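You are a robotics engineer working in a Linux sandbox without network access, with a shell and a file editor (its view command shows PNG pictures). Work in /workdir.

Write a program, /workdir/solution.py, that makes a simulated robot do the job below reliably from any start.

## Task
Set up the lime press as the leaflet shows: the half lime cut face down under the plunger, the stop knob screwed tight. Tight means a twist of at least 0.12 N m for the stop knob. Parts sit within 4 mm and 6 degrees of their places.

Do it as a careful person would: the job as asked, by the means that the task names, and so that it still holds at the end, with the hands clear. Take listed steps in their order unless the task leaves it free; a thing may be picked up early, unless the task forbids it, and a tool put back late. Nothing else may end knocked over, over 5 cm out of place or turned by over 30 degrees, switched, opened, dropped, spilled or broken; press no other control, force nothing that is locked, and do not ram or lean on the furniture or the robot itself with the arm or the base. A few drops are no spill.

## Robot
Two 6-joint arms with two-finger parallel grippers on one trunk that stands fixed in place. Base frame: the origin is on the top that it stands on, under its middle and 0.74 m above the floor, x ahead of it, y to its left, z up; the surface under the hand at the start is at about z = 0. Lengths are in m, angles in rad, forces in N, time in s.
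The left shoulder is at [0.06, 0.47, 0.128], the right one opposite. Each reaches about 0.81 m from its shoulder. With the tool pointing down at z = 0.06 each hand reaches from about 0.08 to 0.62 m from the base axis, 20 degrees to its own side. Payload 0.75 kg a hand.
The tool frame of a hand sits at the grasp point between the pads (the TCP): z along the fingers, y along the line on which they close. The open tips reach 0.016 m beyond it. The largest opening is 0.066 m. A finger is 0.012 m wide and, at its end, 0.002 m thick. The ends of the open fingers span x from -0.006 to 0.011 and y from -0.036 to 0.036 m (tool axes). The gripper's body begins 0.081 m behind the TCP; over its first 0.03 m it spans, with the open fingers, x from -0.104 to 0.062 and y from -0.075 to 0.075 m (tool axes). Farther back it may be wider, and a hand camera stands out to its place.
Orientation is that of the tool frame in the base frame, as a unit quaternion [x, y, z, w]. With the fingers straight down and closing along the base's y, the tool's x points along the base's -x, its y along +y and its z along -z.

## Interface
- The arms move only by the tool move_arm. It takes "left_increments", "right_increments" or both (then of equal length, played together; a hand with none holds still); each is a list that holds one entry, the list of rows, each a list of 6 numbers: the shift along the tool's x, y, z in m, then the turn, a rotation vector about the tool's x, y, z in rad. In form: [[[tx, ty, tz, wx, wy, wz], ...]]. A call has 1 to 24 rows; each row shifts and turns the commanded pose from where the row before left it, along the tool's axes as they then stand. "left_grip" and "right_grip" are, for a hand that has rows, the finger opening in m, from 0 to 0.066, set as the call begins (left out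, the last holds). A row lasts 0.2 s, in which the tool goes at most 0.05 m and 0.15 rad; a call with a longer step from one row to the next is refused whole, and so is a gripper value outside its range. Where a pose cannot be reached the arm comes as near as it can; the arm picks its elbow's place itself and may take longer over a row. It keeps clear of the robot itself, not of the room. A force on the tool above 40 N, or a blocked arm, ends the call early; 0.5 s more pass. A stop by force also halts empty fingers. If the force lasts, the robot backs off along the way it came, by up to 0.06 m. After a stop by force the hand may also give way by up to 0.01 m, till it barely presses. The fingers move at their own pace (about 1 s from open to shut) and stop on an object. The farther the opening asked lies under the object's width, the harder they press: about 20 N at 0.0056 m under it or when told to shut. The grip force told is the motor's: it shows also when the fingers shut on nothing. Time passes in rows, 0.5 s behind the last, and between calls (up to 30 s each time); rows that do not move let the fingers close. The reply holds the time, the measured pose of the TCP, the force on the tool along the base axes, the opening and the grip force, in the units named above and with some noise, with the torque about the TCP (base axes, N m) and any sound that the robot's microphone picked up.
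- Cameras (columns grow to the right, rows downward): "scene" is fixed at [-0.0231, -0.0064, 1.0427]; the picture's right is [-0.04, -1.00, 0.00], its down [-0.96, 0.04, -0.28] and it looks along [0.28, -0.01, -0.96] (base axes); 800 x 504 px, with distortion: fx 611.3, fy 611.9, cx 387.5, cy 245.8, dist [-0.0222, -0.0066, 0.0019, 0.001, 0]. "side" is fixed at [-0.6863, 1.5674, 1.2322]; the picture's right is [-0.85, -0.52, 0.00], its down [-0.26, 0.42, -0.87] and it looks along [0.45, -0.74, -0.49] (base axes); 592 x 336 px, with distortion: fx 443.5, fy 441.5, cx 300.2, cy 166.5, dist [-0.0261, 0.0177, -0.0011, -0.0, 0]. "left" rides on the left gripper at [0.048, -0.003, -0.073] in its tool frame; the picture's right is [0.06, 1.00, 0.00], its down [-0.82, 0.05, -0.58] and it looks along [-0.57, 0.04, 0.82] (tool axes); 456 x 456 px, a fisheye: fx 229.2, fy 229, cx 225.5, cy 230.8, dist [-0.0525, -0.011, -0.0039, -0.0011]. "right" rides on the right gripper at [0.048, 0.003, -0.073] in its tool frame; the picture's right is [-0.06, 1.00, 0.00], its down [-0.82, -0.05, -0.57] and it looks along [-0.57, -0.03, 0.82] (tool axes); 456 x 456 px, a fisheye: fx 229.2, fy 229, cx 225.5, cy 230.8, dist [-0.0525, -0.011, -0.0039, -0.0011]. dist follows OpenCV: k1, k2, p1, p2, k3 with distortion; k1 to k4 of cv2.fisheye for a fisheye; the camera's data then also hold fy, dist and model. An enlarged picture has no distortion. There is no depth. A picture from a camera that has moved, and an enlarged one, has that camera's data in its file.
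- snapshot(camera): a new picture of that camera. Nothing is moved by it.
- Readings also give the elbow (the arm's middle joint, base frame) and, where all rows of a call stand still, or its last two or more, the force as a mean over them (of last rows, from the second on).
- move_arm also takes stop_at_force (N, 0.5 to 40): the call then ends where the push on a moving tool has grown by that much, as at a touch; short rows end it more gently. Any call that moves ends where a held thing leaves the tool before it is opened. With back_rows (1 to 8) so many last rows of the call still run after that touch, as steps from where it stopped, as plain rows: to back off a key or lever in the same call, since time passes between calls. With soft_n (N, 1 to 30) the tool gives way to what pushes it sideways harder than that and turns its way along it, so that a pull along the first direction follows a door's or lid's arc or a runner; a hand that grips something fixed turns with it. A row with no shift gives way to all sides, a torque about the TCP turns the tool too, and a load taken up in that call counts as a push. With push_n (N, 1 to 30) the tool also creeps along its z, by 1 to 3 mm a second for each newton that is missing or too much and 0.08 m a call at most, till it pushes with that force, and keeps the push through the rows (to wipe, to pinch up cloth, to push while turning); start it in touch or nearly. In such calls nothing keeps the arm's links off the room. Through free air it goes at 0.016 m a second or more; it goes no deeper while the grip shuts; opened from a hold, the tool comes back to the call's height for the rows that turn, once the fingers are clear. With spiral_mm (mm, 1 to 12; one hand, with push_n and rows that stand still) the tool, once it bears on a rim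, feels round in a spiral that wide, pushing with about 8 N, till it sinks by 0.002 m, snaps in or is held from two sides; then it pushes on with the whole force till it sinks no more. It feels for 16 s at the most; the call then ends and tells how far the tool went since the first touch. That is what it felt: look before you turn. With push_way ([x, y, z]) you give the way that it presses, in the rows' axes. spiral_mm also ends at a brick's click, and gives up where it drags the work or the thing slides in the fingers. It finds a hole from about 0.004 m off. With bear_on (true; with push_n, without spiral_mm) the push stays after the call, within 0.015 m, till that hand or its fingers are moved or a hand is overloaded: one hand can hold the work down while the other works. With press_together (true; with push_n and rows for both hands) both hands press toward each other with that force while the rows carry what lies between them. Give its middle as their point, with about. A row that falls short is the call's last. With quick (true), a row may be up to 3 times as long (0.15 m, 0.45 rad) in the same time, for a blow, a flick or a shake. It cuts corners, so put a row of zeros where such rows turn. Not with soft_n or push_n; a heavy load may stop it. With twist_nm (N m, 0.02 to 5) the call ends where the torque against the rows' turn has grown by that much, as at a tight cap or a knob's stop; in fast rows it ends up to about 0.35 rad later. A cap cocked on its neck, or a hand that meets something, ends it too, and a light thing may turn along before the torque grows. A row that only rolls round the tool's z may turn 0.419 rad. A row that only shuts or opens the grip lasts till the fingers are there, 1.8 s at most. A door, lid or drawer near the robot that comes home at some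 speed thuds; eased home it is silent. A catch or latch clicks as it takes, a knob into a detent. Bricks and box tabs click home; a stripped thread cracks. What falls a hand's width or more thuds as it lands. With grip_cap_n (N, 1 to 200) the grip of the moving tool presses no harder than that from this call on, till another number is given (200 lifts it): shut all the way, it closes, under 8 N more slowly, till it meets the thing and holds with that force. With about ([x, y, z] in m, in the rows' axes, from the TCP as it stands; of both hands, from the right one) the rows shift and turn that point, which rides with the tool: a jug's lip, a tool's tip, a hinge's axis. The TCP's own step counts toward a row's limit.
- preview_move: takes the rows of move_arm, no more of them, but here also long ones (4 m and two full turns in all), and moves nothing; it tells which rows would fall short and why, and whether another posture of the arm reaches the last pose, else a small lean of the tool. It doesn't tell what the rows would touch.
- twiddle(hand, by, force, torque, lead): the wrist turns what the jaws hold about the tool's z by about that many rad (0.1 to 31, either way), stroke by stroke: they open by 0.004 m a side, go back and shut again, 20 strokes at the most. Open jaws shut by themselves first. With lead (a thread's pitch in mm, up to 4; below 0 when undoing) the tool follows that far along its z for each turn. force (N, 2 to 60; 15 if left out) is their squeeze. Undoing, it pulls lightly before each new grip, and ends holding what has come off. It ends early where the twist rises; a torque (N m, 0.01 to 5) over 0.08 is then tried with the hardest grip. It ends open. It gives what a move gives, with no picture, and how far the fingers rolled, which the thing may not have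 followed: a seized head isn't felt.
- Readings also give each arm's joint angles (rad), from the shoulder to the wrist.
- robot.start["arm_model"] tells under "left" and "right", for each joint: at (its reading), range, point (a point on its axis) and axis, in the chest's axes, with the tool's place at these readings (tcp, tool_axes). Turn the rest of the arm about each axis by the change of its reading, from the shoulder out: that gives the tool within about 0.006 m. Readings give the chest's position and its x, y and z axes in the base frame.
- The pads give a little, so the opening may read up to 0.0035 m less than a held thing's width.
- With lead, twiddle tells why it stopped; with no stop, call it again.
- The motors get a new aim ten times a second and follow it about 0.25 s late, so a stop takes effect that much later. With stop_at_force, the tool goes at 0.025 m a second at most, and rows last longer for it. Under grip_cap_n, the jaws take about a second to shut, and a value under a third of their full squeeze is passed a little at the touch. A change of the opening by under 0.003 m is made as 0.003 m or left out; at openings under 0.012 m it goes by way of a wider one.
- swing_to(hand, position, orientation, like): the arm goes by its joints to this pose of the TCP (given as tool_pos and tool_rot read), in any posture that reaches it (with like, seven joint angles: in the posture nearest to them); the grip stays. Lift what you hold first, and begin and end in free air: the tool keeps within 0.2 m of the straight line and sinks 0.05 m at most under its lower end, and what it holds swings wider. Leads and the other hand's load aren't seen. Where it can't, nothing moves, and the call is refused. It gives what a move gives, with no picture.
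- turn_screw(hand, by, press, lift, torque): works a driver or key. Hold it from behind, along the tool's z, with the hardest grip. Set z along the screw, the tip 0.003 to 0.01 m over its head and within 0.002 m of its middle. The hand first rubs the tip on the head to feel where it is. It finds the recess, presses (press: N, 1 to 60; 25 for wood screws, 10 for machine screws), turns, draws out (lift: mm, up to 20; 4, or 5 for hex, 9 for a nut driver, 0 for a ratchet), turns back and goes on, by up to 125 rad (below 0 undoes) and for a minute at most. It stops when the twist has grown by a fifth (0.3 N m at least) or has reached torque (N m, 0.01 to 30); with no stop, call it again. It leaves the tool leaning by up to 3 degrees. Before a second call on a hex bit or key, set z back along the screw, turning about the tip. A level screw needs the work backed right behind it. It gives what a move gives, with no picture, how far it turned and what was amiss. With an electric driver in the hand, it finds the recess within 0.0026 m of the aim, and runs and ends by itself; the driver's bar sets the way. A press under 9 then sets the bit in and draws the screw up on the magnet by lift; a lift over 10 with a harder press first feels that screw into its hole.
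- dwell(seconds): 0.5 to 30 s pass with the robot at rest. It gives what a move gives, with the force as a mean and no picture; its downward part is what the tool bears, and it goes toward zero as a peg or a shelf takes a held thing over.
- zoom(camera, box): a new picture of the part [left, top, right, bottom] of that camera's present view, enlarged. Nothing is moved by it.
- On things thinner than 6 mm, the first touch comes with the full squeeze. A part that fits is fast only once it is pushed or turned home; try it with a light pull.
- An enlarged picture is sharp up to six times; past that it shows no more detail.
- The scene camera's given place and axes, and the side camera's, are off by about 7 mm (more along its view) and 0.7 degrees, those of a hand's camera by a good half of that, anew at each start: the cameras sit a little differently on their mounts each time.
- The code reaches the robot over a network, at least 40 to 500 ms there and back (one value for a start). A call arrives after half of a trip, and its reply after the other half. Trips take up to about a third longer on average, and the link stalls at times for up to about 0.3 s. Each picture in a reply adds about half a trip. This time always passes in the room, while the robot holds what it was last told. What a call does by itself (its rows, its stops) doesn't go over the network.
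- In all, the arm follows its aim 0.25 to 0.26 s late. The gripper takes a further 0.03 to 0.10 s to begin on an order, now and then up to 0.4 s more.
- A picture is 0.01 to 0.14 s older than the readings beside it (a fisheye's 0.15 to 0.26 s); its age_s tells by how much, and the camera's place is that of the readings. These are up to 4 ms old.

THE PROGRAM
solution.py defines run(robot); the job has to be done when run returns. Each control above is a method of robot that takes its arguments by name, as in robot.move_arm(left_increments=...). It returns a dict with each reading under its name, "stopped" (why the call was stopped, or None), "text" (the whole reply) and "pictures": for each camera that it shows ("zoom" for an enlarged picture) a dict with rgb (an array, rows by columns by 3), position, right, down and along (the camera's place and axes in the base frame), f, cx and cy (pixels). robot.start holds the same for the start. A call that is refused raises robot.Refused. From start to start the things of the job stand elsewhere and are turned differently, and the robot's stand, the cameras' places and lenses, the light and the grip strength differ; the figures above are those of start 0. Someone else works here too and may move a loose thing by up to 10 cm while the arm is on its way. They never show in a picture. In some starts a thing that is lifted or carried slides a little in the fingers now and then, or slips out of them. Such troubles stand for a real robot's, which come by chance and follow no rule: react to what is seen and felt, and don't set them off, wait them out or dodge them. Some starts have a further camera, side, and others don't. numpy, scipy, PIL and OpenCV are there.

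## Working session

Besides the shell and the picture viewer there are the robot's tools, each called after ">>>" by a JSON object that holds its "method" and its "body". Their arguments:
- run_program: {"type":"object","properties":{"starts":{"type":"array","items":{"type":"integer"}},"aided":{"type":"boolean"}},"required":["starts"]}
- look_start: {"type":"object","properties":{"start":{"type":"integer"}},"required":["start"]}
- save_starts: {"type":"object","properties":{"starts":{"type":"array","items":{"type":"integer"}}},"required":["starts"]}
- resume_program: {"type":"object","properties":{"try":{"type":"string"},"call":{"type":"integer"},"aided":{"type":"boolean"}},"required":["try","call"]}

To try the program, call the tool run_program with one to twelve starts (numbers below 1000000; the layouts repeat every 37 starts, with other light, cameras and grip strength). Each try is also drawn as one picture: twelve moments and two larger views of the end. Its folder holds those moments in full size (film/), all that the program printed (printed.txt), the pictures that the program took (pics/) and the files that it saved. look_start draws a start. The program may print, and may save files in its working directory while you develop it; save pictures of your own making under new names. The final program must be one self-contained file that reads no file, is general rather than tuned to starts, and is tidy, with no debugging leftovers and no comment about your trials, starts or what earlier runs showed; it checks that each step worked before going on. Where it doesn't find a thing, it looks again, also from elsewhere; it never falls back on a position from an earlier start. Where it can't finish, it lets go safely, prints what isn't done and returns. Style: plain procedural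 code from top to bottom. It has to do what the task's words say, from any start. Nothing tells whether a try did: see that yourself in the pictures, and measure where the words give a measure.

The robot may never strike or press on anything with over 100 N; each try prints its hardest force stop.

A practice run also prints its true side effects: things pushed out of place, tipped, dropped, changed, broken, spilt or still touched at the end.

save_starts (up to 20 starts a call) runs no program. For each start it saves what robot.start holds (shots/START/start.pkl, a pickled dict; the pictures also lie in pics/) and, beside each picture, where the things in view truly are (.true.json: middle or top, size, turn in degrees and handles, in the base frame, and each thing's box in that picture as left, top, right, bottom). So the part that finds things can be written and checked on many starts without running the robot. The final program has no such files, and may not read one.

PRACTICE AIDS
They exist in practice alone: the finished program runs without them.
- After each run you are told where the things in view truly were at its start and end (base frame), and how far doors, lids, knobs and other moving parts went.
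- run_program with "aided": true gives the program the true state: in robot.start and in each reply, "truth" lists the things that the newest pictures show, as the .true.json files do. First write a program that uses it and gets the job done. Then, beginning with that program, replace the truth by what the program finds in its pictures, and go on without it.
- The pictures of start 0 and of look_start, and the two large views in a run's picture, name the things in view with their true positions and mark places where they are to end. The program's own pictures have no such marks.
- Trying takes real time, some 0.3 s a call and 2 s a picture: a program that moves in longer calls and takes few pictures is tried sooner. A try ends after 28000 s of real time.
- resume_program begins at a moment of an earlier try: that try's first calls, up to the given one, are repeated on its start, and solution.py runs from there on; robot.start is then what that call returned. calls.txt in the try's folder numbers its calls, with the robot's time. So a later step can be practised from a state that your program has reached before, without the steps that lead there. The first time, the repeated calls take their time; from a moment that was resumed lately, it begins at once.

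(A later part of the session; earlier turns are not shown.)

```bash
cd /workdir/dev && cat p01_geom.py p02_arm.py p03_fit.py
```

```text
import numpy as np
import cv2
from scipy.spatial.transform import Rotation

MM = 0.001
DEG = np.pi / 180
UP = np.array([0.0, 0.0, 1.0])


# ---------------------------------------------------------------- poses

def unit(v):
    return v / np.maximum(np.linalg.norm(v, axis=-1, keepdims=True), 1e-12)


def rot_y(a):
    return np.array([[np.cos(a), 0, np.sin(a)], [0, 1, 0], [-np.sin(a), 0, np.cos(a)]])


def rot_z(a):
    return np.array([[np.cos(a), -np.sin(a), 0], [np.sin(a), np.cos(a), 0], [0, 0, 1]])


def rot_of(vector):
    return cv2.Rodrigues(np.array(vector, float))[0]


def vector_of(rot):
    return Rotation.from_matrix(rot).as_rotvec()


def pose_of(point=(0, 0, 0), rot=np.eye(3)):
    pose = np.eye(4)
    pose[:3, :3] = rot
    pose[:3, 3] = point
    return pose


def inverse(pose):
    return pose_of(-pose[:3, :3].T @ pose[:3, 3], pose[:3, :3].T)


def carry(pose, points):
    return np.asarray(points, float) @ pose[:3, :3].T + pose[:3, 3]


def nudged(pose, step):
    """The pose shifted by step[:3] and turned about its own origin by step[3:], in the outer axes."""
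    return pose_of(pose[:3, 3] + step[:3], rot_of(step[3:]) @ pose[:3, :3])


def shifted(pose, shift):
    return pose_of(pose[:3, 3] + shift, pose[:3, :3])


def gap(goal, pose):
    """The step that nudges pose onto goal."""
    return np.r_[goal[:3, 3] - pose[:3, 3], vector_of(goal[:3, :3] @ pose[:3, :3].T)]


def angle_between(a, b):
    return np.arccos(np.clip(unit(a) @ unit(b), -1, 1))


def turn_onto(a, b):
    """The least rotation that takes direction a to direction b."""
    return rot_of(unit(np.cross(a, b)) * angle_between(a, b))


def heading(v):
    return np.arctan2(v[1], v[0])


def wrapped(a):
    return (a + np.pi) % (2 * np.pi) - np.pi




# ---------------------------------------------------------------- the arms' geometry

SHOULDER = {"left": np.array([0.06, 0.47, 0.128]), "right": np.array([0.06, -0.47, 0.128])}
READ_SIGNS = {"left": np.array([-1, 1, 1, -1, 1, -1]), "right": np.ones(6)}
UPPER_ARM = np.array([0.0595, 0, 0.3])
FOREARM = 0.3
HAND_LENGTH = 0.1998
STRETCH = 0.6005
JOINT_LOW = np.array([-2.0, -1.6, 0.55, -2.6, 0.3, -2.95])
JOINT_HIGH = np.array([2.0, 1.15, 2.75, 2.6, 2.15, 2.95])


def links_at(hand, q):
    """The elbow, the wrist, the six joint axes and the tool's pose."""
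    upper = rot_z(q[0]) @ rot_y(q[1])
    fore = upper @ rot_y(q[2])
    rolled = fore @ rot_z(q[3])
    rot = rolled @ rot_y(q[4]) @ rot_z(q[5])
    elbow = SHOULDER[hand] + upper @ UPPER_ARM
    wrist = elbow + FOREARM * fore[:, 2]
    axes = np.array([UP, upper[:, 1], upper[:, 1], fore[:, 2], rolled[:, 1], rot[:, 2]])
    return elbow, wrist, axes, pose_of(wrist + HAND_LENGTH * rot[:, 2], rot)


def tool_at(hand, q):
    return links_at(hand, q)[3]


def jacobian(hand, q):
    elbow, wrist, axes, tool = links_at(hand, q)
    pivots = np.array([SHOULDER[hand], SHOULDER[hand], elbow, wrist, wrist, wrist])
    return np.c_[np.cross(axes, tool[:3, 3] - pivots), axes].T


def joints_at(hand, tool):
    """The joint angles for a tool pose, elbow up; out of reach, those of the nearly stretched arm."""
    span = tool[:3, 3] - HAND_LENGTH * tool[:3, 2] - SHOULDER[hand]
    upper, bend = np.linalg.norm(UPPER_ARM), np.arctan2(UPPER_ARM[0], UPPER_ARM[2])
    far = min(np.linalg.norm(span), STRETCH)
    at_shoulder = np.arccos(np.clip((upper**2 + far**2 - FOREARM**2) / (2 * upper * far), -1, 1))
    at_elbow = np.arccos(np.clip((upper**2 + FOREARM**2 - far**2) / (2 * upper * FOREARM), -1, 1))
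    swing, lean, fold = heading(span), angle_between(span, UP) - at_shoulder - bend, np.pi - at_elbow + bend
    rest = (rot_z(swing) @ rot_y(lean + fold)).T @ tool[:3, :3]
    return np.array([swing, lean, fold, heading(rest[:, 2]), np.arccos(np.clip(rest[2, 2], -1, 1)),
                     np.arctan2(rest[2, 1], -rest[2, 0])])


def pointing(azimuth, tilt):
    """The tool's axes with the fingers leaning from straight down toward the azimuth, the camera under them."""
    return rot_z(azimuth) @ rot_y(np.pi - tilt)
# ---------------------------------------------------------------- outlines

def turned(profile, soft=(), x=0.0):
    """A solid of revolution. The profile (radius, height in mm) runs up the outside; soft corners show no crease."""
    corners = np.array(profile, float) * MM
    raster = np.zeros((800, 160), np.uint8)
    cv2.fillPoly(raster, [np.round(corners / (0.25 * MM) * 16 + [0, 64]).astype(np.int32)], 1, shift=4)
    raster = cv2.erode(raster, np.ones((3, 3), np.uint8), borderType=cv2.BORDER_REPLICATE)
    sharp = np.array([i not in soft for i in range(len(corners))])
    low, high = corners[:, 1].min(), corners[:, 1].max()
    return {"corners": corners, "sharp": sharp, "at": np.array([x * MM, 0, 0]), "raster": raster > 0,
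            "middle": np.array([x * MM, 0, (low + high) / 2]), "size": np.hypot(corners[:, 0].max(), (high - low) / 2)}


def slab(half_x, half_y, bottom, top, rounding):
    """A box with rounded edges, in mm."""
    middle, half = np.array([0, 0, (bottom + top) / 2]) * MM, np.array([half_x, half_y, (top - bottom) / 2]) * MM
    return {"at": middle, "rounding": rounding * MM, "half": half - rounding * MM,
            "middle": middle, "size": np.linalg.norm(half)}


def inside(piece, points):
    p = points - piece["at"]
    if "half" in piece:
        return np.linalg.norm(np.maximum(np.abs(p) - piece["half"], 0), axis=-1) < piece["rounding"] - 0.25 * MM
    col = np.clip(np.hypot(p[..., 0], p[..., 1]) / (0.25 * MM) + 0.5, 0, 159).astype(int)
    row = np.clip(p[..., 2] / (0.25 * MM) + 4.5, 0, 799).astype(int)
    return piece["raster"][row, col]


def along_line(a, b, spacing):
    count = max(1, int(np.linalg.norm(b - a) / spacing))
    share = (np.arange(count)[:, None] + 0.5) / count
    return a + share * (b - a), np.tile(unit(b - a), (count, 1))


def turned_outline(piece, eye, spacing):
    corners, found = piece["corners"], []
    sides = np.diff(corners, axis=0)
    normals = unit(np.c_[sides[:, 1], -sides[:, 0]])
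    reach, bearing = np.hypot(eye[0], eye[1]), heading(eye)
    for i, (radius, height) in enumerate(corners):
        if radius == 0:
            continue
        count = max(12, int(2 * np.pi * radius / spacing))
        turn = bearing + (np.arange(count) + 0.5) * 2 * np.pi / count
        toward = np.c_[reach * np.cos(turn - bearing) - radius, np.full(count, eye[2] - height)]
        before, after = toward @ normals[i - 1] > 0, toward @ normals[i % len(normals)] > 0
        turn = turn[(before | after) if piece["sharp"][i] else (before != after)]
        found.append((np.c_[radius * np.cos(turn), radius * np.sin(turn), np.full(len(turn), height)],
                      np.c_[-np.sin(turn), np.cos(turn), np.zeros(len(turn))]))
    for (r0, z0), (r1, z1), (out, up) in zip(corners, corners[1:], normals):
        cosine = (out * r0 - up * (eye[2] - z0)) / (out * reach) if out > 0.05 else 2
        for turn in (bearing + np.arccos(cosine) * np.array([-1, 1]) if abs(cosine) < 1 else ()):
            way = np.array([np.cos(turn), np.sin(turn), 0])
            found.append(along_line(r0 * way + z0 * UP, r1 * way + z1 * UP, spacing))
    return found


def slab_outline(piece, eye, spacing):
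    found = []
    for axis in range(3):
        way = np.eye(3)[axis]
        for signs in ((1, 1), (1, -1), (-1, 1), (-1, -1)):
            middle = np.insert(np.array(signs, float), axis, 0) * piece["half"]
            for normal in (unit(np.cross(way, eye - middle)) * s for s in (1, -1)):
                if np.all(normal * middle >= 0):
                    centre, half = middle + normal * piece["rounding"], way * piece["half"]
                    found.append(along_line(centre - half, centre + half, spacing))
    return found


def outline(shape, eye, spacing):
    """Points and tangents of the edges of a shape that face the eye (all in the shape's frame)."""
    found = [(np.zeros((0, 3)),) * 2] + shape.get("marks", [])
    for piece in shape.get("pieces", ()):
        edges = (slab_outline if "half" in piece else turned_outline)(piece, eye - piece["at"], spacing)
        found += [(points + piece["at"], tangents) for points, tangents in edges]
    return [np.concatenate(column) for column in zip(*found)]


def hidden(points, eye, blockers):
    """Which points lie behind one of the blockers, each a shape with its pose."""
    steps = np.r_[0.7, 1.2, 2, 3, np.arange(4.5, 60, 2), np.arange(60, 220, 4)] * MM
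    behind = np.zeros(len(points), bool)
    for shape, pose in blockers:
        local = carry(inverse(pose), points)
        ways = unit(carry(inverse(pose), eye) - local)
        for piece in () if shape.get("clear") else shape.get("pieces", ()):
            along = np.sum((piece["middle"] - local) * ways, axis=1, keepdims=True)
            near = ~behind & (np.linalg.norm(local + along * ways - piece["middle"], axis=1) < piece["size"])
            lengths = np.maximum(along[near] - piece["size"], 0) + steps[steps < 2 * piece["size"]]
            behind[near] = inside(piece, local[near, None] + ways[near, None] * lengths[..., None]).any(axis=1)
    return behind


# ---------------------------------------------------------------- pictures

def camera_pose(picture):
    axes = np.column_stack([picture["right"], picture["down"], picture["along"]])
    return pose_of(picture["position"], Rotation.from_matrix(axes).as_matrix())


def view_of(picture, pose):
    """A picture with the pose of its camera, and its brightness and two colour contrasts."""
    view = dict(picture, pose=pose, blockers=[])
    red, green, blue = cv2.GaussianBlur(picture["rgb"].astype(np.float32), (0, 0), 0.9).transpose(2, 0, 1)
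    view["tones"] = np.dstack([(red + green + blue) / 3 + 25, 2.0 * (green - red), 1.0 * (green - blue)])
    view["open"] = np.ones(red.shape, np.uint8)
    if picture.get("model") == "fisheye":
        rows, cols = np.indices(red.shape)
        view["open"][np.hypot(cols - picture["cx"], rows - picture["cy"]) > 0.47 * red.shape[1]] = 0
    return view


def project(view, points):
    p = carry(inverse(view["pose"]), points)
    x, y, z = p[..., 0], p[..., 1], p[..., 2]
    k = view.get("dist")
    if view.get("model") == "fisheye":
        radius = np.maximum(np.hypot(x, y), 1e-9)
        a = np.arctan2(radius, z)
        scale = a * (1 + k[0] * a**2 + k[1] * a**4 + k[2] * a**6 + k[3] * a**8) / radius
        x, y = x * scale, y * scale
    else:
        x, y = x / np.maximum(z, 1e-4), y / np.maximum(z, 1e-4)
        if k is not None:
            rr = np.minimum(x * x + y * y, 2.0)
            scale = 1 + k[0] * rr + k[1] * rr**2 + k[4] * rr**3
            x, y = (x * scale + 2 * k[2] * x * y + k[3] * (rr + 2 * x * x),
                    y * scale + 2 * k[3] * x * y + k[2] * (rr + 2 * y * y))
    return np.stack([view["cx"] + view["f"] * x, view["cy"] + view.get("fy", view["f"]) * y], axis=-1)


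def sampled(image, pixels):
    pixels = pixels.astype(np.float32)
    return cv2.remap(image, pixels[..., 0], pixels[..., 1], cv2.INTER_LINEAR, borderMode=cv2.BORDER_REPLICATE)


def in_sight(view, pixels):
    rows, cols = view["open"].shape
    col, row = np.moveaxis(np.round(np.clip(pixels, -1, 5000)).astype(int), -1, 0)
    within = (col >= 3) & (col < cols - 3) & (row >= 3) & (row < rows - 3)
    return within & (view["open"][np.clip(row, 0, rows - 1), np.clip(col, 0, cols - 1)] > 0)


def cover(view, points, margin=1.0 * MM):
    """Marks the part of a view behind the hull of these points as hidden."""
    local = carry(inverse(view["pose"]), points)
    points = points[local[:, 2] > 5 * MM]
    if len(points) > 2:
        hull = cv2.convexHull(np.clip(project(view, points), -20000, 20000).astype(np.int32))
        cv2.fillConvexPoly(view["open"], hull, 0)
        width = 2 * margin * view["f"] / np.linalg.norm(local, axis=1).mean()
        cv2.polylines(view["open"], [hull], True, 0, max(1, int(width)))


# ---------------------------------------------------------------- fitting a shape to edges

def trace(view, shape, pose):
    """The shape's edges in a view: pixels, normals, and how a nudge of the pose moves each along its normal."""
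    eye = carry(inverse(pose), view["pose"][:3, 3])
    spacing = max(1.0 * MM, 4 * np.linalg.norm(eye) / view["f"])
    points, tangents = outline(shape, eye, spacing)
    points, tangents = carry(pose, points), tangents @ pose[:3, :3].T
    shown = ~hidden(points, view["pose"][:3, 3], [(shape, pose)] + view["blockers"])
    points, tangents = points[shown], tangents[shown]
    pixels = project(view, points)
    slopes = np.stack([project(view, points + 1e-5 * way) - pixels for way in np.eye(3)], axis=-1) / 1e-5
    along = np.einsum("nij,nj->ni", slopes, tangents)
    keep = in_sight(view, pixels) & (np.linalg.norm(along, axis=1) > 0.25 * np.linalg.norm(slopes, axis=(1, 2)))
    normals = unit(along[keep])[:, ::-1] * [1, -1]
    shift = np.einsum("ni,nij->nj", normals, slopes[keep])
    return pixels[keep], normals, np.c_[shift, np.cross(points[keep] - pose[:3, 3], shift)]


def crossings(view, pixels, normals, reach, faint):
    """Offsets and strengths (0 to 1) of the picture's edges along each normal."""
    offsets = np.arange(-reach - 2, reach + 3)
    line = pixels[:, None] + offsets[:, None] * normals[:, None]
    side = normals[:, None, ::-1] * [1, -1]
    tones = sum(sampled(view["tones"], line + s * side) for s in (-2, -1, 0, 1, 2)) / 5
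    slope = np.linalg.norm(tones[:, 2:] - tones[:, :-2], axis=2) / 2
    before, here, after = slope[:, :-2], slope[:, 1:-1], slope[:, 2:]
    peak = (here > before) & (here >= after)
    places = offsets[2:-2] + np.where(peak, 0.5 * (after - before) / np.maximum(2 * here - before - after, 1e-9), 0)
    return places, peak * here**3 / (here**3 + (faint * tones[:, 2:-2, 0])**3)


def edge_maps(view, shrink, faint):
    """Edge strength for eight directions in a shrunk picture."""
    tones = cv2.resize(view["tones"], None, fx=1 / shrink, fy=1 / shrink, interpolation=cv2.INTER_AREA)
    tones = cv2.GaussianBlur(tones, (0, 0), 0.7)
    gx, gy = cv2.Sobel(tones, -1, 1, 0, scale=1 / 8), cv2.Sobel(tones, -1, 0, 1, scale=1 / 8)
    whole = np.sum(gx * gx + gy * gy, axis=2) + 1e-9
    maps = []
    for a in np.arange(8) * np.pi / 8:
        part = np.sum((gx * np.cos(a) + gy * np.sin(a))**2, axis=2)
        strength = ((part / whole)**3 * part / (part + (faint * tones[..., 0])**2)).astype(np.float32)
        maps.append(cv2.GaussianBlur(strength, (0, 0), 0.8) - 0.7 * cv2.GaussianBlur(strength, (0, 0), 4))
    return np.array(maps)


def first_guesses(view, shape, expected, doubt, tries):
    """Poses drawn from the doubt, each shifted across the line of sight to where its outline best covers edges."""
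    pixels = trace(view, shape, expected)[0]
    if len(pixels) < 12:
        return []
    across = view["pose"][:3, :2]
    slopes = (project(view, expected[:3, 3] + 1e-4 * across.T) - project(view, expected[:3, 3])).T / 1e-4
    shrink = max(1.0, np.ptp(pixels, axis=0).max() / 70)
    spread = np.sqrt(np.linalg.eigvalsh(slopes @ across.T @ doubt[:3, :3] @ across @ slopes.T)[-1])
    steps = int(min(2.5 * spread / shrink + 2, 45))
    maps = np.pad(edge_maps(view, shrink, 2 * shape.get("faint", 0.015)), [(0, 0)] + [(steps + 2, steps + 2)] * 2)
    draws = np.random.default_rng(0).multivariate_normal(np.zeros(6), doubt, tries)
    draws[0] = 0
    draws[:, :3] -= 0.6 * draws[:, :3] @ across @ across.T
    found = []
    for seed in (nudged(expected, draw) for draw in draws):
        spots, normals, _ = trace(view, shape, seed)
        ways = np.round(np.arctan2(normals[:, 1], normals[:, 0]) / (np.pi / 8)).astype(int) % 8
        score = np.zeros((2 * steps + 1, 2 * steps + 1), np.float32)
        for way, (col, row) in zip(ways, np.round((spots + 0.5) / shrink + 1.5).astype(int)):
            score += maps[way, row:row + 2 * steps + 1, col:col + 2 * steps + 1]
        peaks = np.argwhere(score == cv2.dilate(score, np.ones((5, 5))))
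        for row, col in peaks[np.argsort(-score[tuple(peaks.T)])[:2]]:
            shift = across @ np.linalg.solve(slopes, np.array([col - steps, row - steps]) * shrink)
            found.append((score[row, col] / max(len(spots), len(pixels)), shifted(seed, shift)))
    return [pose for _, pose in sorted(found, key=lambda pair: -pair[0])[:2 + tries // 6]]


def match_holes(view, holes, expected):
    """Finds a flat pattern of holes, which begins with the middle one and the six round it, among the dark spots
    near its expected place. Gives the poses that could look like this."""
    plane = np.dstack([*np.mgrid[-150:150, -150:150] * 0.3 * MM, np.full((300, 300), holes[0, 2])])
    light = np.log(sampled(view["tones"], project(view, carry(expected, plane)))[..., 0])
    dark = cv2.GaussianBlur(light, (0, 0), 8) - cv2.GaussianBlur(light, (0, 0), 3)
    dots, best = plane[(dark == cv2.dilate(dark, np.ones((13, 13)))) & (dark > 0.02)], (0.55 * len(holes),)
    for middle in dots if len(dots) > 20 else ():
        six = dots[np.argsort(np.linalg.norm(dots - middle, axis=1))[1:7]]
        hits, found = np.arange(7), np.array([middle] + sorted(six, key=lambda dot: heading(dot - middle)))
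        for _ in range(3):
            apart = np.linalg.norm((holes @ np.linalg.lstsq(holes[hits], found, rcond=None)[0])[:, None] - dots, axis=2)
            hits = np.flatnonzero(apart.min(axis=1) < 2 * MM)
            found = dots[apart[hits].argmin(axis=1)]
        score = np.exp(-(apart.min(axis=1) / (1.5 * MM))**2).sum() - len(hits) + len(np.unique(found, axis=0))
        if score > best[0]:
            best = score, hits, carry(inverse(view["pose"]) @ expected, found)
    if len(best) == 1:
        return []
    _, turns, shifts, _ = cv2.solvePnPGeneric(holes[best[1]] - holes[0], best[2][:, :2] / best[2][:, 2:], np.eye(3), None,
                                              flags=cv2.SOLVEPNP_IPPE)
    return [view["pose"] @ pose_of(shift.ravel(), rot_of(turn)) @ pose_of(-holes[0]) for turn, shift in zip(turns, shifts)]


def refine(views, shape, pose, expected, trust, widths):
    """Pulls the outline onto the edges, narrowing the band it looks in. Gives the pose, the share of the
    outline that lies on edges and the information matrix of the pose."""
    share, information = 0.0, trust
    for width in widths:
        bands = []
        for view in views:
            pixels, normals, slopes = trace(view, shape, pose)
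            if len(pixels):
                bands.append((slopes, *crossings(view, pixels, normals, int(3 * width + 2), shape.get("faint", 0.015))))
        if sum(len(band[0]) for band in bands) < 12:
            return pose, 0.0, trust
        slopes, places, strengths = (np.concatenate(column) for column in zip(*bands))
        step, pull = np.zeros(6), gap(expected, pose)
        for _ in range(6):
            weights = strengths * np.exp(-0.5 * ((places - (slopes @ step)[:, None]) / width)**2)
            total = weights.sum(axis=1)
            aims = (weights * places).sum(axis=1) / (total + 1e-9)
            belief = total / (total + 0.15) / (10 * width**2)
            information = trust + slopes.T @ (slopes * belief[:, None])
            step = np.linalg.solve(information, slopes.T @ (belief * aims) + trust @ pull)
        pose, share = nudged(pose, step), weights.max(axis=1).mean()
    return pose, share, information


def doubt_of(shift, turn):
    """The covariance of a pose from the spreads (one number or three each) of its place and its turn."""
    return np.diag(np.r_[np.broadcast_to(shift, 3), np.broadcast_to(turn, 3)]**2)


def fit(views, shape, expected, doubt, tries=0):
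    """The best fit of a shape near the expected pose, searched for from so many seeds in the first view."""
    trust, rough = np.linalg.inv(doubt), []
    for pose in match_holes(views[0], shape["holes"], expected) if "holes" in shape else ():
        spin = pose_of(rot=rot_z(heading(turn_onto(pose[:3, 2], expected[:3, 2]) @ pose[:3, 0] @ expected[:3, :3])))
        edges = [(hole + 1.55 * MM * way, np.cross(UP, way)) for hole in carry(spin, shape["holes"])
                 for way in (rot_z(a * np.pi / 2)[:, 0] for a in range(4))]
        pierced = dict(shape, marks=[np.array(edges).transpose(1, 0, 2)])
        rough.append((*refine(views, pierced, pose @ inverse(spin), expected, trust, (1.2, 1.2))[:2], pierced))
    if not any(share > 0.7 for _, share, _ in rough):
        for pose in [expected] + (first_guesses(views[0], shape, expected, doubt, tries) if tries else []):
            rough.append((*refine(views, shape, pose, expected, trust, (5, 3, 2, 1.4))[:2], shape))
    marks = [share - 0.002 * gap(expected, pose) @ trust @ gap(expected, pose) for pose, share, _ in rough]
    pose, _, shape = rough[np.argmax(marks)]
    return refine(views, shape, pose, expected, trust, (1.2, 1.0))
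```

```bash
cd /workdir/dev && cat p04_shapes.py p05_belief.py p06_move.py
```

```text
# ---------------------------------------------------------------- the parts (mm, from the middle of the underside)

POST_X = 65.2 * MM
POST = [(0, 16.5), (8.8, 16.5), (8.8, 22.6), (5, 22.6)]
SLEEVE = [(5.9, 0), (12, 0), (12, 29.4), (5.9, 29.4), (5.9, 0)]
DOME = [(22.3 * np.cos(a), 2.5 + 22.8 * np.sin(a)) for a in np.arange(0, 90, 10) * DEG]
HOLES = np.array([rot_z(a)[:, 0] * 6.53 * ring + 14.4 * UP
                  for ring in range(4) for a in np.arange(0, 360, 60 / max(ring, 0.1)) * DEG]) * MM
SHAPES = {
    "base": {"pieces": [
        slab(87.5, 57.5, 0.4, 16.5, 3.2),
        turned([(0, 15.5), (32.2, 15.5), (32.2, 16.5), (32.2, 23.7), (28.2, 23.7), (26.2, 21.6), (26.2, 16.5),
                (0, 16.5)], soft=(1,)),
        turned(POST + [(5, 176), (2.5, 180), (0, 180)], soft=(3, 4), x=-65.2),
        turned(POST + [(5, 170), (3.8, 172), (2.95, 172), (2.95, 181.4), (2, 183), (0, 183)], soft=(3, 4, 6, 7),
               x=65.2)]},
    "glass": {"clear": True, "faint": 0.006,
              "pieces": [turned([(0, 0), (25.3, 0), (26, 60), (23, 60), (22.1, 6.3), (0, 6.3)])]},
    "collar": {"pieces": [turned([(12, 0), (19.6, 0), (22.7, 3.8), (22.7, 7), (29, 7), (29, 22), (25.4, 22),
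                                  (24.5, 21), (24.5, 12), (12, 3), (12, 0)], soft=(2, 3))]},
    "strainer": {"pieces": [turned([(0, 0), (20.5, 0), (24.3, 3.8), (24.3, 7.2), (29, 7.2), (29, 18), (25.9, 18),
                                    (25.9, 13.2), (0, 13.2)], soft=(2, 3))], "holes": HOLES},
    "lime": {"pieces": [turned([(0, 0), (22.3, 0)] + DOME + [(0, 25.3)], soft=range(2, 13))]},
    "bar": {"pieces": [
        slab(56.7, 10.7, 16.2, 29.3, 2), turned(SLEEVE, x=65), turned(SLEEVE, x=-65),
        turned([(0, 0), (22, 0), (22, 8.1), (19.1, 12.2), (10, 18), (10, 41), (19.8, 46), (19.8, 57), (17.5, 60),
                (0, 64)], soft=range(2, 10))]},
    "knob": {"pieces": [turned([(0, 0), (9, 0), (9, 14), (12.9, 14), (13.87, 15), (13.87, 25), (11.2, 27.5), (0, 27.9)],
                               soft=range(3, 8))]},
    "board": {"pieces": [slab(130, 110, 0, 10, 1)]},
}
POST_TIPS = [{"pieces": [turned([(5, 10)] + top, soft=range(7))], "faint": 0.01} for top in (
    [(5, 20), (3.8, 22), (2.95, 22), (2.95, 31.4), (2, 33), (0, 33)], [(5, 26), (2.5, 30), (0, 30)])]

FINGER_EDGES = np.array([[(4.5, -0.6, 16), (-4.6, 0.5, 16)], [(-2.5, 0.1, 14.2), (-23.9, 6, -45)],
                         [(8.5, 2.5, 14.8), (14.6, 14.9, -15)]]) * MM
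FINGER_HULL = np.array([(7, -0.8, 16.5), (-6, 0.5, 16.5), (-2, 0, 16), (8.5, 2, 16.5), (-28, 7, -56), (30, 5, -56),
                        (22, 27, -44), (38, 10, -55), (38, 60, -55), (-28, 45, -70)]) * MM


def at_fingers(points, width):
    """Points of one finger, given from its pad, for both fingers at this opening (tool frame)."""
    return [(points + [0, width / 2, 0]) * [1, side, 1] for side in (1, -1)]


# ---------------------------------------------------------------- what is known: one Kalman filter
# It holds each arm's joint offsets, the slack that these leave at the hand, the scene camera and the things.

BLOCKS = ["left", "left slack", "right", "right slack", "scene"] + list(SHAPES)
SLACK = doubt_of(1.2 * MM, 0.3 * DEG)
ON_TABLE = doubt_of((8 * MM, 8 * MM, 0.1 * MM), (0.03 * DEG, 0.03 * DEG, 4 * DEG))
belief = {}
spread = np.zeros((6 * len(BLOCKS), 6 * len(BLOCKS)))
arms = {}
now = {}


def block(name):
    return slice(6 * BLOCKS.index(name), 6 * BLOCKS.index(name) + 6)


def believe(name, value, doubt):
    """Starts anew with one block."""
    belief[name] = value
    spread[block(name), :] = spread[:, block(name)] = 0
    spread[block(name), block(name)] = doubt


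def loosen(name, doubt):
    spread[block(name), block(name)] += doubt


def tie(name, links):
    """Lets a block share the doubt of links @ state."""
    mix = np.eye(len(spread))
    mix[block(name)] += links
    spread[:] = mix @ spread @ mix.T


def forget_slack(hand, distance):
    """The slack changes as the arm moves on."""
    kept, name = np.exp(-distance / 0.25), hand + " slack"
    belief[name] *= kept
    spread[block(name), :] *= kept
    spread[:, block(name)] *= kept
    loosen(name, (1 - kept**2) * SLACK)


def learn(links, step, before, after):
    """Takes in that links @ state is off by step, and is now known with the doubt after instead of before."""
    gain = spread @ links.T @ np.linalg.inv(before)
    spread[:] += gain @ (after - before) @ gain.T
    for name, value in belief.items():
        change = gain[block(name)] @ step
        belief[name] = nudged(value, change) if value.ndim == 2 else value + change


def joints(hand):
    """The joint readings, made finer with the reading of the tool's place."""
    q = np.array(now["reading"][hand + "_joint angles"])[[0, 1, 3, 4, 5, 6]] * READ_SIGNS[hand]
    miss = now["reading"][hand + "_tool_pos"] - tool_at(hand, q)[:3, 3]
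    return q + np.linalg.pinv(jacobian(hand, q)[:3]) @ miss


def true_tool(hand, q=None):
    return nudged(tool_at(hand, (joints(hand) if q is None else q) + belief[hand]), belief[hand + " slack"])


def joints_for(hand, tool):
    """The joint readings at which the tool truly has this pose."""
    return joints_at(hand, nudged(tool, -belief[hand + " slack"])) - belief[hand]


def opening(hand):
    return now["reading"][hand + "_gripper_width"]


def true_camera(camera):
    return belief["scene"] if camera == "scene" else true_tool(camera) @ arms[camera]["mount"]


def links_of(camera, name):
    """How the state moves a thing as this camera sees it."""
    pivot = belief["scene"] if camera == "scene" else true_tool(camera)
    lever = -np.eye(6)
    lever[:3, 3:] = np.cross(pivot[:3, 3] - belief[name][:3, 3], np.eye(3))
    links = np.zeros((6, len(spread)))
    links[:, block(name)] = np.eye(6)
    if camera == "scene":
        links[:, block("scene")] = lever
    else:
        links[:, block(camera)] = lever @ jacobian(camera, joints(camera) + belief[camera])
        links[:, block(camera + " slack")] = lever
    return links


def begin(robot):
    """Sets up the filter, and finds where each hand's camera sits from the fingers in its first picture."""
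    now.clear()
    belief.clear()
    now.update(robot=robot, reading=robot.start, room=[], placed=[])
    believe("scene", camera_pose(robot.start["pictures"]["scene"]), doubt_of((5 * MM, 5 * MM, 9 * MM), 0.6 * DEG))
    offsets = np.diag([0.8, 1.2, 1.8, 4.5, 1.8, 4.0]) * DEG
    offsets[0, 3] = -0.39 * offsets[3, 3]
    for hand in SHOULDER:
        believe(hand, np.zeros(6), offsets @ offsets.T)
        believe(hand + " slack", np.zeros(6), SLACK)
        picture = robot.start["pictures"].get(hand) or robot.snapshot(camera=hand)["pictures"][hand]
        mount = inverse(true_tool(hand)) @ camera_pose(picture)
        edges = np.concatenate(at_fingers(FINGER_EDGES, opening(hand)))
        fingers = {"marks": [along_line(a, b, 1.5 * MM) for a, b in edges], "faint": 0.05}
        seen = fit([view_of(picture, mount)], fingers, np.eye(4), doubt_of(5 * MM, 0.3 * DEG), 30)[0]
        arms[hand] = {"mount": inverse(seen) @ mount, "command": joints(hand), "trim": np.zeros(6), "adrift": False,
                      "held": None}


# ---------------------------------------------------------------- moving

def friction_band(hand, q):
    """How far each joint's command has to lead before it turns backward, and forward."""
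    reach = np.linalg.norm((links_at(hand, q)[1] - SHOULDER[hand])[:2])
    return -np.array([3.5, 2 + 52 * reach, 14, 2, 4, 2.5]) / 1000, np.array([3.5, 0, 0, 2, 4, 2.5]) / 1000


def steps_between(hand, a, b, pace):
    """Joint angles from a (left out) to b, at most pace apart at the tool."""
    way = gap(tool_at(hand, b), tool_at(hand, a))
    count = int(max(np.linalg.norm(way[:3]), 0.3 * np.linalg.norm(b - a), 0.3 * np.linalg.norm(way[3:])) / pace) + 1
    return list(np.linspace(a, b, count + 1)[1:])


def send(hand, commands, **options):
    """Plays joint commands as rows. Gives whether they ran to the end."""
    arm = arms[hand]
    poses = [tool_at(hand, arm["command"])]
    for a, b in zip([arm["command"]] + commands, commands):
        poses += [tool_at(hand, q) for q in steps_between(hand, a, b, 42 * MM)]
    steps = [inverse(a) @ b for a, b in zip(poses, poses[1:])]
    rows = [np.r_[step[:3, 3], vector_of(step[:3, :3])].tolist() for step in steps] + [[0.0] * 6]
    arm["command"] = (commands or [arm["command"]])[-1]
    for first in range(0, len(rows), 24):
        now["reading"] = now["robot"].move_arm(**{hand + "_increments": [rows[first:first + 24]]}, **options)
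        astray = gap(tool_at(hand, arm["command"]), tool_at(hand, joints(hand)))
        lost = first + 24 >= len(rows) and (np.linalg.norm(astray[:3]) > 0.045 or np.linalg.norm(astray[3:]) > 0.12)
        if now["reading"]["stopped"] or "out of reach" in now["reading"]["text"] or lost:
            arm.update(command=joints(hand), trim=np.zeros(6), adrift=True)
            return False
    return True


def follow(hand, path, touching=False, **options):
    """Moves through joint readings, leading each joint by its friction, and learns from where it comes to rest."""
    arm, start = arms[hand], joints(hand)
    lead, commands = arm["command"] - start, []
    for before, q in zip([start] + path, path):
        back, forth = friction_band(hand, q) + arm["trim"]
        lead = np.clip(lead + 12 * (q - before), back, forth)
        commands.append(q + lead)
    through = send(hand, commands, **options)
    end = joints(hand)
    forget_slack(hand, 0.3 * np.linalg.norm(end - start))
    if through and not touching:
        lag, last_way = arm["command"] - end, path[-1] - ([start] + path)[-2]
        sliding = (np.abs(end - start) > 0.004) & (np.abs(last_way) > 0.002) & ((end - start) * last_way > 0)
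        change = np.where(sliding, 0.7 * (lag - np.where(last_way > 0, forth, back)), lag - np.clip(lag, back, forth))
        arm["trim"] = np.clip(arm["trim"] + change, -0.02, 0.02)
    return through


def straight(hand, start, goal, pace):
    """Joint readings along the straight way between two tool poses."""
    way = gap(goal, start)
    count = int(max(np.linalg.norm(way[:3]), 0.3 * np.linalg.norm(way[3:])) / pace) + 1
    return [joints_for(hand, nudged(start, way * (i + 1) / count)) for i in range(count)]


def glide(hand, goal, pace=8 * MM, **options):
    return follow(hand, straight(hand, true_tool(hand), goal, pace), **options)


def settle(hand, goal, within, tries=3):
    """Brings the tool to rest at a pose. It always comes from above, so that the joints slide rather than jerk."""
    above = shifted(goal, 6 * MM * UP)
    for _ in range(tries):
        tool = true_tool(hand)
        miss = gap(goal, tool)
        if np.linalg.norm(miss[:3]) < within and np.linalg.norm(miss[3:]) < 14 * within:
            return True
        path = straight(hand, tool, above, 5 * MM)
        if not follow(hand, path + path[-1:] + straight(hand, above, goal, 2.1 * MM)):
            return False
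    return np.linalg.norm(gap(goal, true_tool(hand))[:3]) < 3 * within


def set_fingers(hand, width, force=200):
    """Opens or shuts the fingers, and waits till they rest."""
    for _ in range(4):
        before = opening(hand)
        send(hand, [arms[hand]["command"]] * 3, grip_cap_n=force, **{hand + "_grip": float(np.clip(width, 0, 0.066))})
        if abs(opening(hand) - before) < 0.4 * MM or abs(opening(hand) - width) < 1 * MM:
            break
```

```bash
cd /workdir/dev && cat p07_room.py p08_see.py
```

```text
# ---------------------------------------------------------------- keeping clear

# Upright solids in mm: x of the middle, half lengths in x and y, a radius round these, and the height.
BODIES = {
    "base": [(0, 87.5, 57.5, 0, 16.5), (0, 0, 0, 32.2, 23.7), (-65.2, 0, 0, 5, 180), (65.2, 0, 0, 5, 183)],
    "board": [(0, 130, 110, 0, 10)],
    "glass": [(0, 0, 0, 26, 60)],
    "collar": [(0, 0, 0, 29, 22)],
    "strainer": [(0, 0, 0, 29, 18)],
    "lime": [(0, 0, 0, 22.5, 25.5)],
    "bar": [(0, 65, 0, 12, 29.4), (0, 0, 0, 20, 64)],
    "knob": [(0, 0, 0, 14, 28)],
}
TABLE = (pose_of((0, 0, -0.1)), (0, 2000, 2000, 0, 100))
ROBOT = [(np.eye(4), body) for body in ((0, 0, 0, 62, 66), (0, 0, 0, 36, 120), (-15, 0, 0, 20, 1200))] + [
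    (pose_of(at * [1, 1, 0]), body) for at in SHOULDER.values() for body in ((0, 18, 18, 98, 94), (0, 0, 0, 75, 180))]


def tapered(near, far, spacing=9):
    """Points on the faces of a box between two rectangles, each given as z, x from, x to, y from, y to in mm."""
    ends = np.array([near, far], float)
    sizes = np.abs([ends[:, 2] - ends[:, 1], ends[:, 4] - ends[:, 3], ends[::-1, 0] - ends[:, 0]]).max(axis=1)
    grid = np.stack(np.meshgrid(*[np.linspace(0, 1, int(size / spacing) + 2) for size in sizes]), -1).reshape(-1, 3)
    u, v, w = grid[((grid == 0) | (grid == 1)).any(axis=1)].T
    z, x0, x1, y0, y1 = (ends[0] + w[:, None] * (ends[1] - ends[0])).T
    return np.c_[x0 + u * (x1 - x0), y0 + v * (y1 - y0), z] * MM


FINGER_SKIN = np.concatenate([tapered((16, -6, 6, 0, 2.5), (-4, -13, 13, 1, 9), 5),
                              tapered((-4, -13, 13, 1, 9), (-45, -27, 28, 4, 23)),
                              tapered((-45, -28, 29, 0, 23), (-81, -21, 21, 0, 23), 12)])
HAND_SKIN = np.concatenate([tapered((-79, -21, 21, -75, 75), (-106, -34, 34, -75, 75)),
                            tapered((-68, 42, 62, -10, 10), (-93, 20, 64, -10, 10)),
                            tapered((-92, -108, -30, -23, 23), (-147, -108, -30, -23, 23), 12),
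                            tapered((-100, -35, 35, -35, 35), (-135, -35, 35, -35, 35), 12),
                            tapered((-135, -45, 45, -45, 45), (-235, -45, 45, -45, 45), 14)])


def solids(leaving_out=(), also=()):
    """The known things and the room, as rows for distances()."""
    held = [arm["held"][0] for arm in arms.values() if arm["held"]]
    things = [(belief[name], body) for name in BODIES for body in BODIES[name]
              if name in belief and name not in leaving_out and name not in held]
    things += [TABLE] + ROBOT + now["room"] + list(also)
    frames = [inverse(pose @ pose_of(np.array([body[0], 0, body[4] / 2]) * MM))[:3] for pose, body in things]
    return np.array(frames, np.float32), (np.array([body[1:] for _, body in things]) * MM).astype(np.float32)


def distances(things, points):
    """From each solid to each point."""
    frames, sizes = things
    x, y, z = np.abs(frames[:, :, :3] @ points.T.astype(np.float32) + frames[:, :, 3:]).transpose(1, 0, 2)
    x, y, z = x - sizes[:, :1], y - sizes[:, 1:2], z - sizes[:, 3:] / 2
    out = np.sqrt(np.maximum(x, 0)**2 + np.maximum(y, 0)**2) + np.minimum(np.maximum(x, y), 0) - sizes[:, 2:3]
    return np.sqrt(np.maximum(out, 0)**2 + np.maximum(z, 0)**2) + np.minimum(np.maximum(out, z), 0)


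def skin_of(name):
    """Points round the solids of a thing, in its own frame."""
    ways = np.array([(np.cos(a), np.sin(a)) for a in np.arange(0.5, 16) * np.pi / 8])
    return np.array([(x + half_x * reach * np.sign(u) + radius * u, half_y * np.sign(v) + radius * v, z)
                     for x, half_x, half_y, radius, top in BODIES[name] for u, v in ways
                     for z in np.linspace(0, top, 3) for reach in ((0.4, 0.7, 1) if half_x else (1,))]) * MM


def hand_skin(width, held=None):
    return np.concatenate([HAND_SKIN] + at_fingers(FINGER_SKIN, width)
                          + ([carry(held[1], skin_of(held[0]))] if held else []))


def clearances(hand, q, skin, things):
    """The room between the arm and each solid, beyond an allowance that grows away from the fingertips."""
    elbow, wrist, _, _ = links_at(hand, q + belief[hand])
    points = np.concatenate([carry(true_tool(hand, q), skin), np.linspace(wrist, elbow, 10)])
    allowance = np.r_[0.04 * np.linalg.norm(skin - 15 * MM * UP, axis=1), np.full(10, 50 * MM)]
    return (distances(things, points) - allowance).min(axis=1)


def joint_room(q):
    return np.minimum(q - JOINT_LOW, JOINT_HIGH - q)


def awkwardness(hand, tools, skin, things):
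    """About 1 for each solid or joint limit that leaves no room at one of these poses; far more for a collision."""
    postures = [joints_for(hand, tool) for tool in tools]
    limits = np.min([joint_room(q) for q in postures], axis=0)
    if limits.min() < 0:
        return 1e6
    room = np.min([clearances(hand, q, skin, things) for q in postures], axis=0)
    return np.exp(-limits / 0.08).sum() + np.exp(-room / (4 * MM)).sum() + 0.3 * np.exp(-room / (15 * MM)).sum()


# ---------------------------------------------------------------- looking

LEAST_SHARE = {"base": 0.6, "board": 0.7, "glass": 0.45, "collar": 0.5, "strainer": 0.5, "lime": 0.5, "bar": 0.5,
               "knob": 0.5}


def take(camera, box=None):
    """A new picture, or an enlarged part of one, as a view."""
    if box is None:
        picture = now["robot"].snapshot(camera=camera)["pictures"][camera]
    else:
        picture = now["robot"].zoom(camera=camera, box=box)["pictures"]["zoom"]
    view = dict(view_of(picture, true_camera(camera)), camera=camera)
    for finger in at_fingers(FINGER_HULL, opening(camera)) if camera in arms else ():
        cover(view, carry(true_tool(camera), finger))
    return view


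def close_up(view, point, radius):
    """An enlarged picture of so much round a point of this view."""
    rows, cols = view["open"].shape
    half = np.clip(radius * view["f"] / np.linalg.norm(point - view["pose"][:3, 3]), rows / 12, rows / 4.6)
    half = np.array([half * cols / rows, half])
    middle = np.clip(project(view, point), half + 1, [cols, rows] - half - 2)
    return take(view["camera"], [int(v) for v in np.r_[middle - half, middle + half]])


def aim(view, name):
    """Brings a view up to what is now believed, ready for fitting this thing."""
    for hand, arm in arms.items():
        if arm["held"]:
            belief[arm["held"][0]] = true_tool(hand) @ arm["held"][1]
    view["pose"] = true_camera(view["camera"])
    view["blockers"] = [({"pieces": SHAPES["base"]["pieces"][1:]} if other == "base" else SHAPES[other], belief[other])
                        for other in SHAPES if other in belief and other not in (name, "board")
                        and np.linalg.norm(gap(belief[other], belief[name])[:3]) < 0.28]


def look(view, name, tries=0):
    """Fits a thing where it should be in the view and, if it is there, learns from it."""
    aim(view, name)
    links = links_of(view["camera"], name)
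    before = links @ spread @ links.T
    trust = np.linalg.inv(before)
    pose, share, information = fit([view], SHAPES[name], belief[name], before, tries)
    if share < LEAST_SHARE[name]:
        return False
    sight = np.r_[pose[:3, 3] - view["pose"][:3, 3], 0, 0, 0] * (0.003 if name in ("base", "board") else 0.012)
    error = doubt_of(0.3 * MM, 0.25 * DEG) + np.outer(sight, sight)
    damping = np.linalg.inv(np.eye(6) + (information - trust) @ error)
    after = np.linalg.inv(trust + damping @ (information - trust))
    learn(links, after @ damping @ information @ gap(pose, belief[name]), before, (after + after.T) / 2)
    return True


def look_at_held(view, hand):
    """Measures how the held thing sits in the fingers. The lime's round outline says too little of its lean."""
    name = arms[hand]["held"][0]
    aim(view, name)
    axes, best = np.kron(np.eye(2), true_tool(hand)[:3, :3]), LEAST_SHARE[name]
    for slip, tries in ((1, 0), (3, 30)):
        turn = np.full(3, 0.3) if name == "lime" else np.array([2, 4 * slip, 2])
        doubt = doubt_of(np.array([2 * slip, 1, 2 * slip]) * MM, turn * DEG)
        pose, share, _ = fit([view], SHAPES[name], belief[name], axes @ doubt @ axes.T, tries)
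        if share > best:
            arms[hand]["held"], best = (name, inverse(true_tool(hand)) @ pose), share + 0.05
        if share > LEAST_SHARE[name] + 0.15:
            break
    return best > LEAST_SHARE[name]


def rest_on_top(name):
    """Takes in that a loose part rests on the board or the table, and flat unless it leans on an edge."""
    pose = belief[name]
    downhill = -unit(UP - pose[:3, 2] * pose[2, 2])
    lowest = min((carry(pose, piece["at"] + z * UP) + r * downhill
                  for piece in SHAPES[name]["pieces"] for r, z in piece.get("corners", ())), key=lambda point: point[2])
    edge = footprint(belief["board"], BODIES["board"][0], pose[:2, 3])
    level = 10 * MM * (edge < -5 * MM or edge < 5 * MM < lowest[2])
    off = {top: footprint(belief[top], BODIES[top][0], carry(pose, skin_of(name))[:, :2]).min() > 3 * MM
           for top in ("board", "base")}
    links = np.zeros((3, len(spread)))
    if off["base"] and (level or off["board"]):
        links[:, block(name)] = np.eye(6)[2:5]
        miss = np.r_[level - pose[2, 3], np.cross(pose[:3, 2], UP)[:2]]
        error = np.array([0.2 * MM, 0.2 * DEG, 0.2 * DEG])
    else:
        links[0, block(name)] = np.r_[UP, np.cross(lowest - pose[:3, 3], UP)]
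        links, miss, error = links[:1], np.array([-lowest[2]]), np.array([0.5 * MM])
    if abs(miss[0]) < (12 if off["base"] else 6) * MM and pose[2, 2] > (0.95 if len(miss) > 1 else 0.8):
        before = links @ spread @ links.T
        after = np.linalg.inv(np.linalg.inv(before) + np.diag(error**-2))
        learn(links, after @ (miss / error**2), before, after)


def follow_base(view, play, tries=12):
    """Looks at the base, which may have been pushed by so much, and takes along what stands on it."""
    riders = {name: inverse(belief["base"]) @ belief[name] for name in now["placed"]}
    loosen("base", doubt_of((play, play, 0), (0, 0, 12 * play)))
    seen = look(view, "base", tries)
    for name, pose in riders.items():
        belief[name] = belief["base"] @ pose
    return seen


def suppose(camera, name, pose, doubt):
    """Starts anew with a thing whose place on the table is known only as this camera sees it."""
    believe(name, pose, doubt)
    links = links_of(camera, name)
    links[:, block(name)] = 0
    tie(name, -np.diag([1, 1, 0, 0, 0, 1]) @ links)


# ---------------------------------------------------------------- finding things by colour

CELL = 2 * MM
GRID = np.stack(np.meshgrid(np.arange(-0.04, 0.8, CELL), np.arange(-0.76, 0.44, CELL), indexing="ij"), axis=-1)
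LYING = doubt_of((6 * MM, 6 * MM, 5 * MM), (12 * DEG, 12 * DEG, 6 * DEG))


def from_above(view, height):
    """The view laid on the level at this height: green over red, green over blue and brightness, as logarithms
    from those of the wooden top, and where it shows anything."""
    pixels = project(view, np.dstack([GRID, np.full(GRID.shape[:2], height)]))
    shown = in_sight(view, pixels)
    flat = cv2.GaussianBlur(sampled(view["rgb"], pixels).astype(np.float32), (0, 0), 1)
    red, green, blue = np.log(flat + 8).transpose(2, 0, 1)
    tones = np.array([green - red, green - blue, green])
    wood = shown & (tones[0] < np.percentile(tones[0][shown], 20) + 0.05)
    return *(tones - np.median(tones[:, wood], axis=1)[:, None, None]), shown


def footprint(pose, body, points):
    """How far points on the table lie outside an upright solid."""
    x, half_x, half_y, radius, _ = np.array(body) * MM
    offset = np.abs((points - pose[:2, 3]) @ rot_z(heading(pose[:3, 0]))[:2, :2] - [x, 0]) - [half_x, half_y]
    return np.linalg.norm(np.maximum(offset, 0), axis=-1) + np.minimum(offset.max(axis=-1), 0) - radius


def colour_match(view, name):
    """Where the view, seen from above, has the colour of this thing and shows no other known one."""
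    level = {"board": 10, "base": 16, "glass": 35, "bar": 32}.get(name, 20) * MM
    green, yellow, bright, free = from_above(view, level)
    grey = (green > 0.08) & (green < 0.27) & (yellow < -0.1)
    board, tint = np.zeros_like(free), (0.19, -0.26)
    if "board" in belief and name != "board":
        board = footprint(belief["board"], BODIES["board"][0], GRID) < 0
        if (board & free & grey).any():
            tint = [np.median(tone[board & free & grey]) for tone in (green, yellow)]
    glassy = cv2.GaussianBlur(np.clip(green - yellow * tint[0] / tint[1], -0.03, 0.08), (0, 0), 1.5)
    glassy -= np.clip(cv2.blur(np.minimum(glassy, 0.03), (61, 61)), 0, None)
    _, labels, stats, _ = cv2.connectedComponentsWithStats((bright < -0.45).astype(np.uint8))
    match = {
        "board": grey & (np.abs(bright) < 0.27),
        "base": (green > 0.25) & (yellow < 0.2),
        "lime": (green > 0.2) & (yellow > 0.25),
        "collar": (green < 0.15) & (yellow > 0.25),
        "bar": (green > 0.3) & (yellow < 0.2) | (green < -0.13),
        "knob": (labels > 0) & (stats[labels, cv2.CC_STAT_AREA] * CELL**2 < 0.002),
        "strainer": (bright > -0.55) & (yellow < -0.1) & (green < np.where(board, tint[0] - 0.03, 0.2)),
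        "glass": (bright > -0.4) & (glassy > 0.022) & (green < 0.36) & (yellow < 0.1),
    }[name] & free
    eye = view["pose"][:3, 3]
    grounds = ("board",) if name in ("bar", "glass", "strainer") else ("board", "base")
    others = [(belief[other], body) for other in BODIES if other in belief and other not in (name, *grounds)
              for body in BODIES[other]]
    for pose, body in others + now["room"] + ROBOT:
        for height in (pose[2, 3], pose[2, 3] + min(body[4] * MM, 0.2)):
            match &= footprint(pose, body, eye[:2] + (GRID - eye[:2]) * (eye[2] - height) / (eye[2] - level)) > 3 * MM
    return match.astype(np.float32)


def spots(match, body):
    """The few poses on the table at which the match best fills a solid's footprint but not its surroundings."""
    reach = int((np.hypot(body[1], body[2]) + body[3] + 25) * MM / CELL)
    near = np.stack(np.indices((2 * reach + 1,) * 2), axis=-1) * CELL - reach * CELL
    turns = np.arange(0, 180, 4) * DEG if body[1] else [0]
    scores = []
    for turn in turns:
        outside = footprint(pose_of(rot=rot_z(turn)), body, near)
        core, ring = outside < 0, (outside > 10 * MM) & (outside < 24 * MM)
        scores.append(cv2.filter2D(match, -1, (core / core.sum() - 0.7 * ring / ring.sum()).astype(np.float32)))
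    best, found = cv2.GaussianBlur(np.max(scores, axis=0), (0, 0), 2), []
    while len(found) < 3 and best.max() > 0.25:
        cell = np.unravel_index(np.argmax(best), best.shape)
        found.append(pose_of([*GRID[cell], 0], rot_z(turns[np.argmax([score[cell] for score in scores])])))
        best[np.linalg.norm(GRID - GRID[cell], axis=-1) < max(reach * CELL, 35 * MM)] = 0
    return found


def pick_out(view, name):
    """Looks for a thing all over a view, by its colour and then by its edges."""
    belief.pop(name, None)
    view["pose"] = true_camera(view["camera"])
    for pose in spots(colour_match(view, name), BODIES[name][0]):
        if name in ("board", "base"):
            suppose(view["camera"], name, pose, ON_TABLE)
        else:
            edge = footprint(belief["board"], BODIES["board"][0], pose[:2, 3]) if "board" in belief else 1
            suppose(view["camera"], name, shifted(pose, np.interp(edge, (-0.01, 0.03), (0.01, 0)) * UP), LYING)
        size = np.abs(skin_of(name)).max()
        near = view if name == "board" else close_up(view, pose[:3, 3] + 0.02 * UP, 0.8 * size + 0.03)
        if look(near, name, 30):
            if name in GRIPS and "board" in belief and "base" in belief:
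                rest_on_top(name)
            return True
    belief.pop(name, None)
    return False


def map_room(view):
    """Takes the wall where the wooden top ends on the right, and the leaflet, as solids to keep clear of."""
    green, yellow, bright, shown = from_above(view, 0)
    wood = (np.abs(green) < 0.035) & (np.abs(yellow) < 0.08) & (np.abs(bright) < 0.35) & shown
    wall = GRID[0, np.argmax(wood.sum(axis=0) > 60), 1]
    now["room"] = [(pose_of((0, wall - 0.5, 0)), (0, 2000, 500, 0, 1000))]
    paper = (bright > 0.2) & (yellow < -0.1) & shown & (GRID[..., 0] > 0.3) & (GRID[..., 1] > wall + 0.05)
    paper = cv2.morphologyEx(paper.astype(np.uint8), cv2.MORPH_CLOSE, np.ones((5, 5)))
    count, labels, stats, _ = cv2.connectedComponentsWithStats(cv2.morphologyEx(paper, cv2.MORPH_OPEN, np.ones((7, 7))))
    if count > 1 and stats[1:, cv2.CC_STAT_AREA].max() * CELL**2 > 0.01:
        sheet = GRID[labels == 1 + np.argmax(stats[1:, cv2.CC_STAT_AREA])]
        front = sheet[:, 0].min()
        right = sheet[sheet[:, 0] < front + 0.05, 1].min()
        now["room"].append((pose_of((front + 0.2, right + 0.21, 0)), (0, 200, 215, 0, 270)))
```

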